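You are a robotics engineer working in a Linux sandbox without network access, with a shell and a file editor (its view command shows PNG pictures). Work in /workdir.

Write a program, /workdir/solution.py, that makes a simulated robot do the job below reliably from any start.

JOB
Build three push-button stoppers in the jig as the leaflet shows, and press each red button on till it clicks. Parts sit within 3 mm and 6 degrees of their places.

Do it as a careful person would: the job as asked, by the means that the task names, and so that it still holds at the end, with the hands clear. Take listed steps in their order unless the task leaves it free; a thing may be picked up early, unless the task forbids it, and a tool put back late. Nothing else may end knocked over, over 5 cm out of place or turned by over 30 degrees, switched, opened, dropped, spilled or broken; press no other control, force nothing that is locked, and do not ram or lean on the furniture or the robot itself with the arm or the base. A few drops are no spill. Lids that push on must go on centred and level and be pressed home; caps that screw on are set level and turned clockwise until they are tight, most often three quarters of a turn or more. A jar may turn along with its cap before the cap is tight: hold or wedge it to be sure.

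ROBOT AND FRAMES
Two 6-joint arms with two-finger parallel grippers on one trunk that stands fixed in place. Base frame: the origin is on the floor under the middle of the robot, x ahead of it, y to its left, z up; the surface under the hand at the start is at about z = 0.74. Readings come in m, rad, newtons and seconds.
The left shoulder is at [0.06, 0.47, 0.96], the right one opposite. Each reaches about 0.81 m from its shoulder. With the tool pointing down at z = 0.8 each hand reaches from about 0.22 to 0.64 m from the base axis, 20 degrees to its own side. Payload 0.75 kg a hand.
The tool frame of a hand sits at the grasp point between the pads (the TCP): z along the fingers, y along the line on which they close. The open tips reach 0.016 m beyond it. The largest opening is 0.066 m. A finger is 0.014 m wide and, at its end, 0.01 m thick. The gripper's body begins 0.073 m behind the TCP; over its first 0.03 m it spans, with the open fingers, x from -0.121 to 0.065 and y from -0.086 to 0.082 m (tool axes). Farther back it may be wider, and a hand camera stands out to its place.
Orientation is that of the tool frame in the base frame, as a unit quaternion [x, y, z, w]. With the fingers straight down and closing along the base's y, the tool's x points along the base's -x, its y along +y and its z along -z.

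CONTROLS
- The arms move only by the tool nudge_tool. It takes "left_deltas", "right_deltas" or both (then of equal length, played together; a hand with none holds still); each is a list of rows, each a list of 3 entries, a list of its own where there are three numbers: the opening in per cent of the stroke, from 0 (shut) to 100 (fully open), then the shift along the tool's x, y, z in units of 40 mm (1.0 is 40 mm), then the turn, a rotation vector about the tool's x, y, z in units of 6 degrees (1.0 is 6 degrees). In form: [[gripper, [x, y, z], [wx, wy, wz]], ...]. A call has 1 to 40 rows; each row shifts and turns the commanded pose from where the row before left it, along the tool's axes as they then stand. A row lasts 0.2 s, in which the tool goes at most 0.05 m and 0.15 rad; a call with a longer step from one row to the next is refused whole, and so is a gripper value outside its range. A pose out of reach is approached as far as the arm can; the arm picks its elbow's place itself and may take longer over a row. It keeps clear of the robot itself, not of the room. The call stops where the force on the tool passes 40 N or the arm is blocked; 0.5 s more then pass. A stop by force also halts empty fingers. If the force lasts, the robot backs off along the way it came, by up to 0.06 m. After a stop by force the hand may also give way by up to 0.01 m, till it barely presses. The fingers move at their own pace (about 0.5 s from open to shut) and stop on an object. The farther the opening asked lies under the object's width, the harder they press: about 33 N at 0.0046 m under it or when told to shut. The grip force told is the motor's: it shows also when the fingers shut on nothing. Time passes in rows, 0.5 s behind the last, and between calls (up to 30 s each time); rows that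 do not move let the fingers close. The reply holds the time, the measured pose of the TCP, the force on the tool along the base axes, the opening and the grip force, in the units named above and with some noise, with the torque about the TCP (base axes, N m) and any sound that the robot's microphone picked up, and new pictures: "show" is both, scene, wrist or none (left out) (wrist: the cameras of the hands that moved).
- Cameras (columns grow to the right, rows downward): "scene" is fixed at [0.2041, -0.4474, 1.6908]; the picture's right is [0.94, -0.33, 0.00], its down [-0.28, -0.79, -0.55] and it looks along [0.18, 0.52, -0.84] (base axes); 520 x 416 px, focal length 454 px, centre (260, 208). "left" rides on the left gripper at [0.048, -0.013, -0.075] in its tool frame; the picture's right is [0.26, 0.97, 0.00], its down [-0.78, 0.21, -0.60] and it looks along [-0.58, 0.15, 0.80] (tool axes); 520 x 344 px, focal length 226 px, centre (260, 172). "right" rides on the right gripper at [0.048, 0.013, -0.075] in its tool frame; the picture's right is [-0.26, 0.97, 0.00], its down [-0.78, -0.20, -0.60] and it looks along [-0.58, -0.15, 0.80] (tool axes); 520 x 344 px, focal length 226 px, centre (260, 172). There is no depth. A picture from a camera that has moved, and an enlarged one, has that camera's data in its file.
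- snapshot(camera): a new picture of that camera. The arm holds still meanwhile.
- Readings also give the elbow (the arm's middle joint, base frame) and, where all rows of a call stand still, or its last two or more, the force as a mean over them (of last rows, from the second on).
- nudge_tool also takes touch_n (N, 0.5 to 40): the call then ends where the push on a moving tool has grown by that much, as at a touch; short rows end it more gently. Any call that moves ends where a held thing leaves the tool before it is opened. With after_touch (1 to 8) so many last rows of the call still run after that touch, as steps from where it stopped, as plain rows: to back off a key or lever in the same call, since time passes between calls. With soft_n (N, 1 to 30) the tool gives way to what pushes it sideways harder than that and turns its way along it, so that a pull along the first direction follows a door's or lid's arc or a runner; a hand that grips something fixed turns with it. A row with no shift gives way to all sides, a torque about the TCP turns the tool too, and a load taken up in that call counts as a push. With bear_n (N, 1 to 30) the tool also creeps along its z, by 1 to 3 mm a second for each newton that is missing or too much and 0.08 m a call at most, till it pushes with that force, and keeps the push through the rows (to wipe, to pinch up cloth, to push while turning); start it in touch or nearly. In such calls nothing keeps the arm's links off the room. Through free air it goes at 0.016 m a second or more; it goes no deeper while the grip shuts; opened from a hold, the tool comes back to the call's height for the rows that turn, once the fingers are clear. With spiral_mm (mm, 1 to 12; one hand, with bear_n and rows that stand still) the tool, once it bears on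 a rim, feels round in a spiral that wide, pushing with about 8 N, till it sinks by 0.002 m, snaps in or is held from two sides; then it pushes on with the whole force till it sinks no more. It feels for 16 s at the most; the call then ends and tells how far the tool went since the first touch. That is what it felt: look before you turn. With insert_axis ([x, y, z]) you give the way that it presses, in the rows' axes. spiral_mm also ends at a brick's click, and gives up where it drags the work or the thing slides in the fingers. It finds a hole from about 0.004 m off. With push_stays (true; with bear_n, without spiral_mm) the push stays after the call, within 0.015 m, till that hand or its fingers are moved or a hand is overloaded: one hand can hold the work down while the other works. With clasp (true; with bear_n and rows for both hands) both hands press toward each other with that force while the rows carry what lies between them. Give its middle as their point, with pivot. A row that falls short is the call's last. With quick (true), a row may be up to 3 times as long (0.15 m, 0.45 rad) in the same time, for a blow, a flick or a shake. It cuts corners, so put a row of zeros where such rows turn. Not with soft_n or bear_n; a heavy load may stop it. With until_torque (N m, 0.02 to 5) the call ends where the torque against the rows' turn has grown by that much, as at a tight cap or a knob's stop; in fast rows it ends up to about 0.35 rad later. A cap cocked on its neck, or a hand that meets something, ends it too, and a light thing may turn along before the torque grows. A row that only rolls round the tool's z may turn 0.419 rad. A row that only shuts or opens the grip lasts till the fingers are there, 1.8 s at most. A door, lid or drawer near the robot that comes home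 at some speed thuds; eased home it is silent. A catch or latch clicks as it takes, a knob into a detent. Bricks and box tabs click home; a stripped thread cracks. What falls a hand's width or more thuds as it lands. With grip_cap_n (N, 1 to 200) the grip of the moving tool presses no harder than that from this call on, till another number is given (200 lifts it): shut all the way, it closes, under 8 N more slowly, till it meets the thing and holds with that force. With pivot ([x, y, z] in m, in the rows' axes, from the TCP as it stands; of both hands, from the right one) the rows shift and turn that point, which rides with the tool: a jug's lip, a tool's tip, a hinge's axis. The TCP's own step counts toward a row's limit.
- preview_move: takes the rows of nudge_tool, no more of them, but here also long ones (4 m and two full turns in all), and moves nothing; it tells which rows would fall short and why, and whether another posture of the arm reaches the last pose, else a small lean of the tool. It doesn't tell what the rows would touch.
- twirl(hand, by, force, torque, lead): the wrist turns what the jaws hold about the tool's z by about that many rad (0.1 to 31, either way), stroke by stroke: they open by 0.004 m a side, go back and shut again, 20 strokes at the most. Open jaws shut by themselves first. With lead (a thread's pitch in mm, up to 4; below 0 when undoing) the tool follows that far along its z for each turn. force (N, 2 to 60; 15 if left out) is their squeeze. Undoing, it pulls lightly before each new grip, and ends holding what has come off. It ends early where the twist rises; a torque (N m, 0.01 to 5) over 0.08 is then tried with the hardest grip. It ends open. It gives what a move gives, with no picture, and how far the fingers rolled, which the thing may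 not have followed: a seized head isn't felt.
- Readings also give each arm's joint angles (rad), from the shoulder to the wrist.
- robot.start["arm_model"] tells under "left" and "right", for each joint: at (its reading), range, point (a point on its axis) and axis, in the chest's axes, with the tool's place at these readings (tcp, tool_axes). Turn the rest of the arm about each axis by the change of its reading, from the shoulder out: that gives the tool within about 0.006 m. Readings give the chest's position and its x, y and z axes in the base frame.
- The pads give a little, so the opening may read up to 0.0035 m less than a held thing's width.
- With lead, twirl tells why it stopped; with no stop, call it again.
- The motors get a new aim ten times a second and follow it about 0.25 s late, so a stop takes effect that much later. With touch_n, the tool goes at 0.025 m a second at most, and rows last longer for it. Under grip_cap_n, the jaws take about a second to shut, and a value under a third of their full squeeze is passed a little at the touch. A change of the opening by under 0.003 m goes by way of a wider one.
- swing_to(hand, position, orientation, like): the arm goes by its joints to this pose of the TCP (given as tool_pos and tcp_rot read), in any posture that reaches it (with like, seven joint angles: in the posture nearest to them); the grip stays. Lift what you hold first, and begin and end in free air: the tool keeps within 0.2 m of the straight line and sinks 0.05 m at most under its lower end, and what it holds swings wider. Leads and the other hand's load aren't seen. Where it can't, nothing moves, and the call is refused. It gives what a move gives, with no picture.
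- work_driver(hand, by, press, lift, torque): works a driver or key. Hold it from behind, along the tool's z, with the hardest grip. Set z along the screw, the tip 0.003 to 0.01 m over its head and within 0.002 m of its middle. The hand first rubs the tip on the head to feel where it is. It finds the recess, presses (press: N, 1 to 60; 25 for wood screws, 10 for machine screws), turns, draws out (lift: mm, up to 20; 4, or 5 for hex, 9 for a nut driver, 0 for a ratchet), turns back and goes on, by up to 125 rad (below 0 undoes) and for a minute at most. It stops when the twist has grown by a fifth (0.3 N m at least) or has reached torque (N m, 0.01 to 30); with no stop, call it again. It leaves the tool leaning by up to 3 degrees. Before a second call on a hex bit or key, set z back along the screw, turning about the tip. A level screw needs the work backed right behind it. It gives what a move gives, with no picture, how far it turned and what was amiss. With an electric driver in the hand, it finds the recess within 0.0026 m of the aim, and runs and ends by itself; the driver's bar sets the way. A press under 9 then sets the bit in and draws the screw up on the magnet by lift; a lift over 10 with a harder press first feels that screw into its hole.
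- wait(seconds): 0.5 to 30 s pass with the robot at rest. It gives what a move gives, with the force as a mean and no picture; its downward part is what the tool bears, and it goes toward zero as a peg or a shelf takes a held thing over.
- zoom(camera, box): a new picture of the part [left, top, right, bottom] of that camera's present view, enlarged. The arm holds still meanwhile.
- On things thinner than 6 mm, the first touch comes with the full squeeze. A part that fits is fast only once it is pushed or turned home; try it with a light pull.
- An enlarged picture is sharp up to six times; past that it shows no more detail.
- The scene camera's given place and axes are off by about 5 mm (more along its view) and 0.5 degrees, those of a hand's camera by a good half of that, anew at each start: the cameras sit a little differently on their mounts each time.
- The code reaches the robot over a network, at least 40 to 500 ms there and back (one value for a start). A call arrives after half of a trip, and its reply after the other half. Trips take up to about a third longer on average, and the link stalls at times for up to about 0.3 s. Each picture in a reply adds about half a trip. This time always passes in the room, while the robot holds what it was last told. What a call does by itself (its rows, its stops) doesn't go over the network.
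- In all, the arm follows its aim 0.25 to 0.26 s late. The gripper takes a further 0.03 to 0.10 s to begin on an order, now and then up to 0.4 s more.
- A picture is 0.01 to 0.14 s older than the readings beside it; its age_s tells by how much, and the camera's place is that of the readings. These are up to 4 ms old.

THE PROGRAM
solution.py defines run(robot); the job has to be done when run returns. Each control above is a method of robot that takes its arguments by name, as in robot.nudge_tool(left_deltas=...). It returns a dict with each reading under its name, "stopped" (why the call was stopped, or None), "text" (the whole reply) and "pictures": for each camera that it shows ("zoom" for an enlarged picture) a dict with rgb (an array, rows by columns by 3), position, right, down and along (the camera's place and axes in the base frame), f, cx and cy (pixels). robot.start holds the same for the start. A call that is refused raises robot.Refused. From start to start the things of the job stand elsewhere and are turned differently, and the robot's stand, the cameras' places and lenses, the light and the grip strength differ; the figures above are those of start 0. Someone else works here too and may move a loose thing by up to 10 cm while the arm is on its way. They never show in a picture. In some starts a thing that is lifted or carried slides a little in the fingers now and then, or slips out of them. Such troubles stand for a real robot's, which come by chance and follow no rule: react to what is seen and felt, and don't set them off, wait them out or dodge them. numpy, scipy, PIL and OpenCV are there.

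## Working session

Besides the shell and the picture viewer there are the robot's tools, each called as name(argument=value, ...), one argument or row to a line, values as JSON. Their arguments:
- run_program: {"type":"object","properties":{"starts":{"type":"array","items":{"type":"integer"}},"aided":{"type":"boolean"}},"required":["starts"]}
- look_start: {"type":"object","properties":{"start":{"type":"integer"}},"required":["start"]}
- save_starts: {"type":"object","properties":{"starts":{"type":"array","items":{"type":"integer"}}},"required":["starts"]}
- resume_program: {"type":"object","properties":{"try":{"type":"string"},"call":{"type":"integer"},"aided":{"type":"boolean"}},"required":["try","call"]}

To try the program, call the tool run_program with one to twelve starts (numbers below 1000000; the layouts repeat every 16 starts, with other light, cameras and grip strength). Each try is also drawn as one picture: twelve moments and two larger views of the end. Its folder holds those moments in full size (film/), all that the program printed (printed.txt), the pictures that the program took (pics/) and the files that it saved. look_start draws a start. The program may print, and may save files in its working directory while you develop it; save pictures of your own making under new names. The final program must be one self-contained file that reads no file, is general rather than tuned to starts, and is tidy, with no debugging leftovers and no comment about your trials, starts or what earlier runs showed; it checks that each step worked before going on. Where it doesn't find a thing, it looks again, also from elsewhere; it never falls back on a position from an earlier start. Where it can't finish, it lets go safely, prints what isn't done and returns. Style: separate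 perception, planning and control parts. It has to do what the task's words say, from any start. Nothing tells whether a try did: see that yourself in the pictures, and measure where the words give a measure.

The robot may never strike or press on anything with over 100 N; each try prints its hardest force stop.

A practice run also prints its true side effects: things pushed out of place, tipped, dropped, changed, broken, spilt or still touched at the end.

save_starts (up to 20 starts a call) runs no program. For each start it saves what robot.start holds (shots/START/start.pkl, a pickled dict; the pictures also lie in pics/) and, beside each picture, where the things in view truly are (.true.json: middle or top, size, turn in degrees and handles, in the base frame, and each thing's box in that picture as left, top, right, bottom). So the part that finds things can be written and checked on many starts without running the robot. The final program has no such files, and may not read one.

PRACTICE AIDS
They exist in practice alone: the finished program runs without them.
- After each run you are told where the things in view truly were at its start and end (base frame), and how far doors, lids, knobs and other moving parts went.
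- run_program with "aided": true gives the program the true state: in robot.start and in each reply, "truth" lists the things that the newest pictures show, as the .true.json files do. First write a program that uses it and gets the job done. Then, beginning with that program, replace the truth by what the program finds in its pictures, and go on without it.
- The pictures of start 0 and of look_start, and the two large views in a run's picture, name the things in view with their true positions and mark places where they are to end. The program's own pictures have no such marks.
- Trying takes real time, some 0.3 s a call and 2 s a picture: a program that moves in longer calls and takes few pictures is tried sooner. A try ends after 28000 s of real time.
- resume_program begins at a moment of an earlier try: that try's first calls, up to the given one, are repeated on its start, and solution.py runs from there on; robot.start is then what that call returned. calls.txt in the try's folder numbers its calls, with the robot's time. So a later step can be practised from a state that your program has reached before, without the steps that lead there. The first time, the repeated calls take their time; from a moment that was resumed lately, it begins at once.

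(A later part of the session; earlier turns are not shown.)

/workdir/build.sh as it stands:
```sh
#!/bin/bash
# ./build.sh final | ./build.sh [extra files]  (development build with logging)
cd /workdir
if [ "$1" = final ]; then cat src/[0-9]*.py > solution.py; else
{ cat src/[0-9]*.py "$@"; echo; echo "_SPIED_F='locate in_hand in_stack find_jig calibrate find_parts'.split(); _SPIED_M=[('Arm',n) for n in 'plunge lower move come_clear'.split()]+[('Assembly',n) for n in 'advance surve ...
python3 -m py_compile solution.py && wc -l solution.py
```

run_program(
  starts=[36,37,38,39,40,41,42,43,44,45],
)

```text
start 36: the program ran to its end; ended at 769 s after 432 calls; force stops 0; side effects: none; picture: runs/029_start36/film.png
truly, at the start (base frame, m): stopper valve middle [0.468, 0.397, 0.765], turned 146.0 degrees; valve seal middle [0.345, 0.375, 0.746], turned 78.0 degrees; stopper body middle [0.567, 0.15, 0.76], turned 161.0 degrees; button spring middle [0.341, -0.124, 0.751], turned 4.0 degrees; stopper valve middle [0.33, 0.459, 0.765], turned 148.0 degrees; valve seal middle [0.466, 0.481, 0.746], turned -170.0 degrees; stopper body middle [0.296, 0.251, 0.76], turned -79.0 degrees; button spring middle [0.498, 0.104, 0.751], turned 30.0 degrees; stopper valve middle [0.296, 0.043, 0.765], turned 53.0 degrees; valve seal middle [0.306, 0.118, 0.746], turned 24.0 degrees; stopper body middle [0.524, -0.082, 0.76], turned 151.0 degrees; button spring middle [0.296, -0.101, 0.751], turned -128.0 degrees; push button middle [0.543, 0.033, 0.746], turned 128.0 degrees; push button middle [0.482, 0.21, 0.746], turned -53.0 degrees; push button middle [0.406, -0.08, 0.746], turned 5.0 degrees
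truly, at the end (base frame, m): stopper body middle [0.39, 0.225, 0.781], turned 161.0 degrees; valve seal middle [0.39, 0.225, 0.764], turned 153.0 degrees; stopper body middle [0.391, 0.14, 0.781], turned -81.0 degrees; button spring middle [0.389, 0.14, 0.786], turned 23.0 degrees; stopper body middle [0.389, 0.055, 0.781], turned 165.0 degrees; push button middle [0.391, 0.139, 0.804], turned 125.0 degrees; push button middle [0.391, 0.224, 0.804], turned -58.0 degrees; push button middle [0.39, 0.055, 0.804], turned 9.0 degrees; ribbed pressure screw middle [0.325, 0.715, 0.753], turned -90.0 degrees; blue handled key middle [0.54, 0.695, 0.779], turned 0.0 degrees; screw base middle [0.37, 0.84, 0.758], turned -90.0 degrees; silvered liner middle [0.54, 0.83, 0.829], turned 90.0 degrees
All three stoppers are built and clicked.

start 37: the program ran to its end; ended at 935 s after 476 calls; force stops 0; side effects: none; picture: runs/029_start37/film.png
truly, at the start (base frame, m): stopper valve middle [0.379, 0.394, 0.765], turned 59.0 degrees; valve seal middle [0.304, 0.271, 0.746], turned -29.0 degrees; stopper body middle [0.302, 0.137, 0.76], turned -74.0 degrees; button spring middle [0.344, -0.23, 0.751], turned 162.0 degrees; stopper valve middle [0.406, 0.292, 0.765], turned -106.0 degrees; valve seal middle [0.458, 0.448, 0.746], turned -72.0 degrees; stopper body middle [0.509, 0.082, 0.76], turned -156.0 degrees; button spring middle [0.629, -0.085, 0.751], turned 160.0 degrees; stopper valve middle [0.596, 0.501, 0.765], turned -175.0 degrees; valve seal middle [0.672, 0.26, 0.746], turned -169.0 degrees; stopper body middle [0.553, -0.067, 0.76], turned -177.0 degrees; button spring middle [0.442, -0.195, 0.751], turned -9.0 degrees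; push button middle [0.329, -0.151, 0.746], turned -159.0 degrees; push button middle [0.393, -0.127, 0.746], turned -174.0 degrees; push button middle [0.315, 0.061, 0.746], turned 83.0 degrees
truly, at the end (base frame, m): stopper body middle [0.391, 0.09, 0.781], turned -99.0 degrees; valve seal middle [0.391, 0.09, 0.764], turned -126.0 degrees; stopper body middle [0.39, 0.174, 0.781], turned -157.0 degrees; stopper body middle [0.391, 0.006, 0.781], turned -161.0 degrees; button spring middle [0.39, 0.089, 0.786], turned 45.0 degrees; push button middle [0.39, 0.09, 0.804], turned -130.0 degrees; push button middle [0.391, 0.175, 0.804], turned 56.0 degrees; ribbed pressure screw middle [0.325, 0.665, 0.753], turned -90.0 degrees; blue handled key middle [0.54, 0.645, 0.779], turned 0.0 degrees; screw base middle [0.37, 0.79, 0.758], turned -90.0 degrees; silvered liner middle [0.54, 0.78, 0.829], turned 90.0 degrees
Looking again, as there is no seal in the fingers.
All three stoppers are built and clicked.

start 38: the program ran to its end; ended at 749 s after 413 calls; force stops 0; side effects: none; picture: runs/029_start38/film.png
truly, at the start (base frame, m): stopper valve middle [0.423, 0.26, 0.765], turned -169.0 degrees; valve seal middle [0.468, 0.187, 0.746], turned 84.0 degrees; stopper body middle [0.551, 0.039, 0.76], turned 84.0 degrees; button spring middle [0.617, -0.225, 0.751], turned 176.0 degrees; stopper valve middle [0.34, 0.158, 0.765], turned -149.0 degrees; valve seal middle [0.345, -0.026, 0.746], turned -59.0 degrees; stopper body middle [0.565, -0.055, 0.76], turned -130.0 degrees; button spring middle [0.562, -0.301, 0.751], turned 14.0 degrees; stopper valve middle [0.441, 0.346, 0.765], turned -70.0 degrees; valve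 seal middle [0.591, 0.138, 0.746], turned -45.0 degrees; stopper body middle [0.583, -0.16, 0.76], turned 7.0 degrees; button spring middle [0.468, -0.252, 0.751], turned -69.0 degrees; push button middle [0.502, -0.177, 0.746], turned 27.0 degrees; push button middle [0.41, -0.313, 0.746], turned 161.0 degrees; push button middle [0.376, -0.14, 0.746], turned 155.0 degrees; leaflet middle [0.792, -0.014, 0.873], turned -75.0 degrees
truly, at the end (base frame, m): valve seal middle [0.44, 0.075, 0.764], turned 72.0 degrees; stopper body middle [0.44, 0.075, 0.781], turned 78.0 degrees; button spring middle [0.44, 0.074, 0.786], turned -154.0 degrees; stopper body middle [0.44, -0.094, 0.781], turned -124.0 degrees; stopper valve middle [0.44, 0.075, 0.779], turned -103.0 degrees; valve seal middle [0.441, -0.011, 0.764], turned -80.0 degrees; stopper body middle [0.441, -0.011, 0.781], turned 28.0 degrees; push button middle [0.44, -0.094, 0.804], turned -7.0 degrees; push button middle [0.44, -0.011, 0.804], turned -170.0 degrees; push button middle [0.44, 0.075, 0.804], turned -165.0 degrees; screw base middle [0.42, 0.69, 0.758], turned -90.0 degrees; blue handled key middle [0.59, 0.545, 0.779], turned 0.0 degrees; silvered liner middle [0.59, 0.68, 0.829], turned 90.0 degrees
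All three stoppers are built and clicked.

start 39: the program ran to its end; ended at 862 s after 451 calls; force stops 0; side effects: none; picture: runs/029_start39/film.png
truly, at the start (base frame, m): stopper valve middle [0.609, -0.07, 0.765], turned -98.0 degrees; valve seal middle [0.307, 0.2, 0.746], turned 70.0 degrees; stopper body middle [0.493, -0.102, 0.76], turned -73.0 degrees; button spring middle [0.492, -0.167, 0.751], turned 7.0 degrees; stopper valve middle [0.341, 0.117, 0.765], turned -83.0 degrees; valve seal middle [0.419, 0.198, 0.746], turned 75.0 degrees; stopper body middle [0.311, -0.186, 0.76], turned -85.0 degrees; button spring middle [0.546, -0.213, 0.751], turned 172.0 degrees; stopper valve middle [0.291, -0.01, 0.765], turned -134.0 degrees; valve seal middle [0.6, 0.2, 0.746], turned 27.0 degrees; stopper body middle [0.481, -0.391, 0.76], turned -133.0 degrees; button spring middle [0.582, -0.496, 0.751], turned 159.0 degrees; push button middle [0.593, -0.174, 0.746], turned 82.0 degrees; push button middle [0.319, -0.452, 0.746], turned -152.0 degrees; push button middle [0.286, -0.312, 0.746], turned 158.0 degrees; leaflet middle [0.77, -0.264, 0.873], turned -97.0 degrees
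truly, at the end (base frame, m): stopper valve middle [0.39, -0.159, 0.779], turned -42.0 degrees; stopper body middle [0.39, -0.245, 0.781], turned -79.0 degrees; valve seal middle [0.39, -0.245, 0.764], turned 20.0 degrees; stopper body middle [0.391, -0.075, 0.781], turned -53.0 degrees; button spring middle [0.39, -0.076, 0.786], turned -166.0 degrees; valve seal middle [0.391, -0.075, 0.764], turned -4.0 degrees; stopper body middle [0.39, -0.159, 0.781], turned -100.0 degrees; push button middle [0.391, -0.075, 0.804], turned 104.0 degrees; push button middle [0.39, -0.159, 0.804], turned -113.0 degrees; push button middle [0.39, -0.245, 0.804], turned 158.0 degrees; screw base middle [0.37, 0.54, 0.758], turned -90.0 degrees; ribbed pressure screw middle [0.325, 0.415, 0.753], turned -90.0 degrees; silvered liner middle [0.54, 0.53, 0.829], turned 90.0 degrees; parts block middle [0.302, 0.73, 0.746], turned -90.0 degrees; blue handled key middle [0.54, 0.395, 0.779], turned 0.0 degrees
All three stoppers are built and clicked.

start 40: the program ran to its end; ended at 696 s after 415 calls; force stops 0; side effects: none; picture: runs/029_start40/film.png
truly, at the start (base frame, m): stopper valve middle [0.299, 0.336, 0.765], turned -7.0 degrees; valve seal middle [0.543, 0.416, 0.746], turned -176.0 degrees; stopper body middle [0.272, 0.14, 0.76], turned 150.0 degrees; button spring middle [0.312, 0.037, 0.751], turned 153.0 degrees; stopper valve middle [0.455, 0.241, 0.765], turned 17.0 degrees; valve seal middle [0.494, 0.009, 0.746], turned 49.0 degrees; stopper body middle [0.597, -0.145, 0.76], turned -12.0 degrees; button spring middle [0.28, -0.262, 0.751], turned 179.0 degrees; stopper valve middle [0.487, 0.099, 0.765], turned -102.0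 degrees; valve seal middle [0.453, 0.309, 0.746], turned 84.0 degrees; stopper body middle [0.585, 0.032, 0.76], turned 179.0 degrees; button spring middle [0.579, -0.025, 0.751], turned 164.0 degrees; push button middle [0.386, -0.327, 0.746], turned -42.0 degrees; push button middle [0.343, -0.171, 0.746], turned -71.0 degrees; push button middle [0.546, -0.259, 0.746], turned -101.0 degrees
truly, at the end (base frame, m): valve seal middle [0.389, 0.04, 0.764], turned 137.0 degrees; stopper body middle [0.39, 0.125, 0.781], turned 147.0 degrees; stopper body middle [0.389, 0.04, 0.781], turned 11.0 degrees; valve seal middle [0.391, 0.125, 0.764], turned 62.0 degrees; stopper body middle [0.39, -0.045, 0.781], turned 160.0 degrees; button spring middle [0.391, 0.126, 0.786], turned -175.0 degrees; push button middle [0.39, 0.04, 0.804], turned -60.0 degrees; push button middle [0.39, 0.125, 0.804], turned -94.0 degrees; blue handled key middle [0.54, 0.595, 0.779], turned 0.0 degrees; screw base middle [0.37, 0.74, 0.758], turned -90.0 degrees; silvered liner middle [0.54, 0.73, 0.829], turned 90.0 degrees
All three stoppers are built and clicked.

start 41: the program ran to its end; ended at 770 s after 430 calls; force stops 0; side effects: none; picture: runs/029_start41/film.png
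truly, at the start (base frame, m): stopper valve middle [0.478, 0.144, 0.765], turned -2.0 degrees; valve seal middle [0.54, 0.254, 0.746], turned -32.0 degrees; stopper body middle [0.584, -0.245, 0.76], turned 99.0 degrees; button spring middle [0.359, 0.001, 0.751], turned -14.0 degrees; stopper valve middle [0.377, 0.126, 0.765], turned -27.0 degrees; valve seal middle [0.455, 0.259, 0.746], turned -10.0 degrees; stopper body middle [0.55, 0.094, 0.76], turned 92.0 degrees; button spring middle [0.611, -0.069, 0.751], turned 162.0 degrees; stopper valve middle [0.534, -0.088, 0.765], turned 102.0 degrees; valve seal middle [0.372, 0.268, 0.746], turned 51.0 degrees; stopper body middle [0.39, -0.251, 0.76], turned 5.0 degrees; button spring middle [0.449, -0.256, 0.751], turned 79.0 degrees; push button middle [0.35, -0.329, 0.746], turned -164.0 degrees; push button middle [0.409, -0.417, 0.746], turned 39.0 degrees; push button middle [0.603, -0.125, 0.746], turned 106.0 degrees
truly, at the end (base frame, m): stopper valve middle [0.44, -0.06, 0.779], turned -20.0 degrees; valve seal middle [0.44, -0.061, 0.764], turned -63.0 degrees; stopper body middle [0.44, -0.06, 0.781], turned 123.0 degrees; valve seal middle [0.44, 0.025, 0.764], turned -30.0 degrees; stopper body middle [0.441, 0.025, 0.781], turned 81.0 degrees; button spring middle [0.44, 0.024, 0.786], turned 179.0 degrees; stopper body middle [0.441, -0.145, 0.781], turned 12.0 degrees; push button middle [0.44, -0.144, 0.804], turned -149.0 degrees; push button middle [0.44, -0.06, 0.804], turned 78.0 degrees; push button middle [0.44, 0.025, 0.804], turned 126.0 degrees; ribbed pressure screw middle [0.375, 0.515, 0.753], turned -90.0 degrees; screw base middle [0.42, 0.64, 0.758], turned -90.0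 degrees; silvered liner middle [0.59, 0.63, 0.829], turned 90.0 degrees; blue handled key middle [0.59, 0.495, 0.779], turned 0.0 degrees
All three stoppers are built and clicked.

start 42: the program ran to its end; ended at 790 s after 463 calls; force stops 0; side effects: none; picture: runs/029_start42/film.png
truly, at the start (base frame, m): stopper valve middle [0.341, 0.061, 0.765], turned -159.0 degrees; valve seal middle [0.529, 0.181, 0.746], turned 81.0 degrees; stopper body middle [0.568, 0.055, 0.76], turned 98.0 degrees; button spring middle [0.487, -0.272, 0.751], turned -69.0 degrees; stopper valve middle [0.444, 0.187, 0.765], turned -99.0 degrees; valve seal middle [0.343, -0.019, 0.746], turned 165.0 degrees; stopper body middle [0.633, 0.203, 0.76], turned 48.0 degrees; button spring middle [0.333, -0.181, 0.751], turned 178.0 degrees; stopper valve middle [0.486, 0.368, 0.765], turned -110.0 degrees; valve seal middle [0.344, 0.212, 0.746], turned -91.0 degrees; stopper body middle [0.535, -0.172, 0.76], turned 64.0 degrees; button spring middle [0.62, -0.133, 0.751], turned -136.0 degrees; push button middle [0.562, -0.09, 0.746], turned 85.0 degrees; push button middle [0.458, -0.364, 0.746], turned 7.0 degrees; push button middle [0.414, -0.205, 0.746], turned 35.0 degrees
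truly, at the end (base frame, m): stopper body middle [0.439, 0.074, 0.781], turned 91.0 degrees; stopper body middle [0.44, -0.01, 0.781], turned 21.0 degrees; stopper body middle [0.441, -0.095, 0.781], turned 75.0 degrees; button spring middle [0.439, 0.074, 0.786], turned -118.0 degrees; push button middle [0.439, 0.075, 0.804], turned 88.0 degrees; push button middle [0.441, -0.095, 0.804], turned 37.0 degrees; push button middle [0.44, -0.01, 0.804], turned 48.0 degrees; ribbed pressure screw middle [0.375, 0.565, 0.753], turned -90.0 degrees; screw base middle [0.42, 0.69, 0.758], turned -90.0 degrees; blue handled key middle [0.59, 0.545, 0.779], turned 0.0 degrees; silvered liner middle [0.59, 0.68, 0.829], turned 90.0 degrees; parts block middle [0.352, 0.88, 0.746], turned -90.0 degrees
Looking again, as there is no seal in the fingers.
All three stoppers are built and clicked.

start 43: the program ran to its end; ended at 5476 s after 2164 calls; force stops 0; side effects: none; picture: runs/029_start43/film.png
truly, at the start (base frame, m): stopper valve middle [0.541, 0.138, 0.765], turned 98.0 degrees; valve seal middle [0.446, 0.271, 0.746], turned -103.0 degrees; stopper body middle [0.64, 0.105, 0.76], turned -45.0 degrees; button spring middle [0.375, -0.257, 0.751], turned 173.0 degrees; stopper valve middle [0.333, -0.041, 0.765], turned -99.0 degrees; valve seal middle [0.356, 0.216, 0.746], turned -44.0 degrees; stopper body middle [0.607, -0.315, 0.76], turned 146.0 degrees; button spring middle [0.362, -0.114, 0.751], turned -172.0 degrees; stopper valve middle [0.588, 0.221, 0.765], turned 26.0 degrees; valve seal middle [0.515, -0.033, 0.746], turned 36.0 degrees; stopper body middle [0.586, -0.123, 0.76], turned -34.0 degrees; button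 spring middle [0.418, -0.35, 0.751], turned 169.0 degrees; push button middle [0.423, -0.258, 0.746], turned -37.0 degrees; push button middle [0.342, -0.207, 0.746], turned 122.0 degrees; push button middle [0.348, -0.365, 0.746], turned -105.0 degrees
truly, at the end (base frame, m): stopper body middle [0.44, 0.026, 0.781], turned -63.0 degrees; button spring middle [0.44, -0.146, 0.786], turned 171.0 degrees; stopper body middle [0.44, -0.061, 0.781], turned 178.0 degrees; button spring middle [0.439, -0.062, 0.786], turned -142.0 degrees; stopper body middle [0.44, -0.145, 0.781], turned -27.0 degrees; button spring middle [0.331, -0.307, 0.747], turned -116.0 degrees; push button middle [0.423, -0.258, 0.746], turned -37.0 degrees; push button middle [0.342, -0.207, 0.746], turned 122.0 degrees; push button middle [0.348, -0.365, 0.746], turned -105.0 degrees; ribbed pressure screw middle [0.375, 0.515, 0.753], turned -90.0 degrees; silvered liner middle [0.59, 0.63, 0.829], turned 90.0 degrees; blue handled key middle [0.59, 0.495, 0.779], turned 0.0 degrees
Looking again, as there is no spring in the fingers.
Looking again, as no loose spring was found.
Looking again, as no loose spring was found.
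Looking again, as no loose spring was found.
Looking again, as no loose spring was found.
Looking again, as no loose spring was found.
Looking again, as no loose spring was found.
Looking again, as no loose spring was found.
Looking again, as no loose spring was found.
Looking again, as no loose spring was found.
Looking again, as no loose spring was found.
Looking again, as no loose spring was found.
Stopped, as no loose spring was found.
Not done: 1 of the 3 stoppers have no spring; 3 of the 3 stoppers have no button.

start 44: the program ran to its end; ended at 720 s after 447 calls; force stops 0; side effects: none; picture: runs/029_start44/film.png
truly, at the start (base frame, m): stopper valve middle [0.335, 0.158, 0.765], turned 62.0 degrees; valve seal middle [0.376, 0.361, 0.746], turned -42.0 degrees; stopper body middle [0.481, 0.254, 0.76], turned 124.0 degrees; button spring middle [0.544, -0.076, 0.751], turned 87.0 degrees; stopper valve middle [0.31, 0.062, 0.765], turned -63.0 degrees; valve seal middle [0.436, 0.139, 0.746], turned -19.0 degrees; stopper body middle [0.514, 0.04, 0.76], turned 107.0 degrees; button spring middle [0.286, -0.146, 0.751], turned -155.0 degrees; stopper valve middle [0.533, 0.132, 0.765], turned 4.0 degrees; valve seal middle [0.252, 0.338, 0.746], turned -148.0 degrees; stopper body middle [0.547, -0.254, 0.76], turned 1.0 degrees; button spring middle [0.397, -0.327, 0.751], turned -68.0 degrees; push button middle [0.583, -0.414, 0.746], turned -132.0 degrees; push button middle [0.521, -0.129, 0.746], turned 18.0 degrees; push button middle [0.449, -0.24, 0.746], turned -135.0 degrees; blue handled key middle [0.54, 0.495, 0.779], turned 0.0 degrees
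truly, at the end (base frame, m): stopper body middle [0.39, 0.025, 0.781], turned 103.0 degrees; valve seal middle [0.39, -0.06, 0.764], turned -34.0 degrees; stopper body middle [0.391, -0.061, 0.781], turned 92.0 degrees; stopper valve middle [0.39, -0.061, 0.779], turned -20.0 degrees; stopper body middle [0.39, -0.145, 0.781], turned 21.0 degrees; push button middle [0.39, -0.061, 0.804], turned -87.0 degrees; push button middle [0.391, 0.025, 0.804], turned 38.0 degrees; ribbed pressure screw middle [0.325, 0.515, 0.753], turned -90.0 degrees; screw base middle [0.37, 0.64, 0.758], turned -90.0 degrees; silvered liner middle [0.54, 0.63, 0.829], turned 90.0 degrees; blue handled key middle [0.54, 0.495, 0.779], turned 0.0 degrees
All three stoppers are built and clicked.

start 45: the program ran to its end; ended at 662 s after 412 calls; force stops 0; side effects: none; picture: runs/029_start45/film.png
truly, at the start (base frame, m): stopper valve middle [0.421, 0.362, 0.765], turned -53.0 degrees; valve seal middle [0.402, 0.286, 0.746], turned 0.0 degrees; stopper body middle [0.51, 0.058, 0.76], turned -33.0 degrees; button spring middle [0.459, -0.168, 0.751], turned -173.0 degrees; stopper valve middle [0.351, 0.196, 0.765], turned 163.0 degrees; valve seal middle [0.293, 0.107, 0.746], turned 140.0 degrees; stopper body middle [0.336, -0.286, 0.76], turned 59.0 degrees; button spring middle [0.509, -0.185, 0.751], turned 51.0 degrees; stopper valve middle [0.279, 0.191, 0.765], turned -84.0 degrees; valve seal middle [0.483, -0.035, 0.746], turned -83.0 degrees; stopper body middle [0.297, -0.124, 0.76], turned 51.0 degrees; button spring middle [0.475, -0.305, 0.751], turned -43.0 degrees; push button middle [0.291, 0.028, 0.746], turned 119.0 degrees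; push button middle [0.422, -0.258, 0.746], turned 6.0 degrees; push button middle [0.597, -0.32, 0.746], turned 2.0 degrees; leaflet middle [0.737, -0.043, 0.873], turned -100.0 degrees
truly, at the end (base frame, m): stopper valve middle [0.39, -0.145, 0.779], turned 170.0 degrees; stopper body middle [0.391, 0.025, 0.781], turned -43.0 degrees; button spring middle [0.389, -0.06, 0.786], turned -128.0 degrees; stopper body middle [0.39, -0.06, 0.781], turned 76.0 degrees; stopper body middle [0.389, -0.145, 0.781], turned 54.0 degrees; push button middle [0.391, 0.025, 0.804], turned 113.0 degrees; push button middle [0.39, -0.145, 0.804], turned 20.0 degrees; push button middle [0.39, -0.06, 0.804], turned 37.0 degrees; ribbed pressure screw middle [0.325, 0.515, 0.753], turned -90.0 degrees; screw base middle [0.37, 0.64, 0.758], turned -90.0 degrees; silvered liner middle [0.54, 0.63, 0.829], turned 90.0 degrees; blue handled key middle [0.54, 0.495, 0.779], turned 0.0 degrees
All three stoppers are built and clicked.
```

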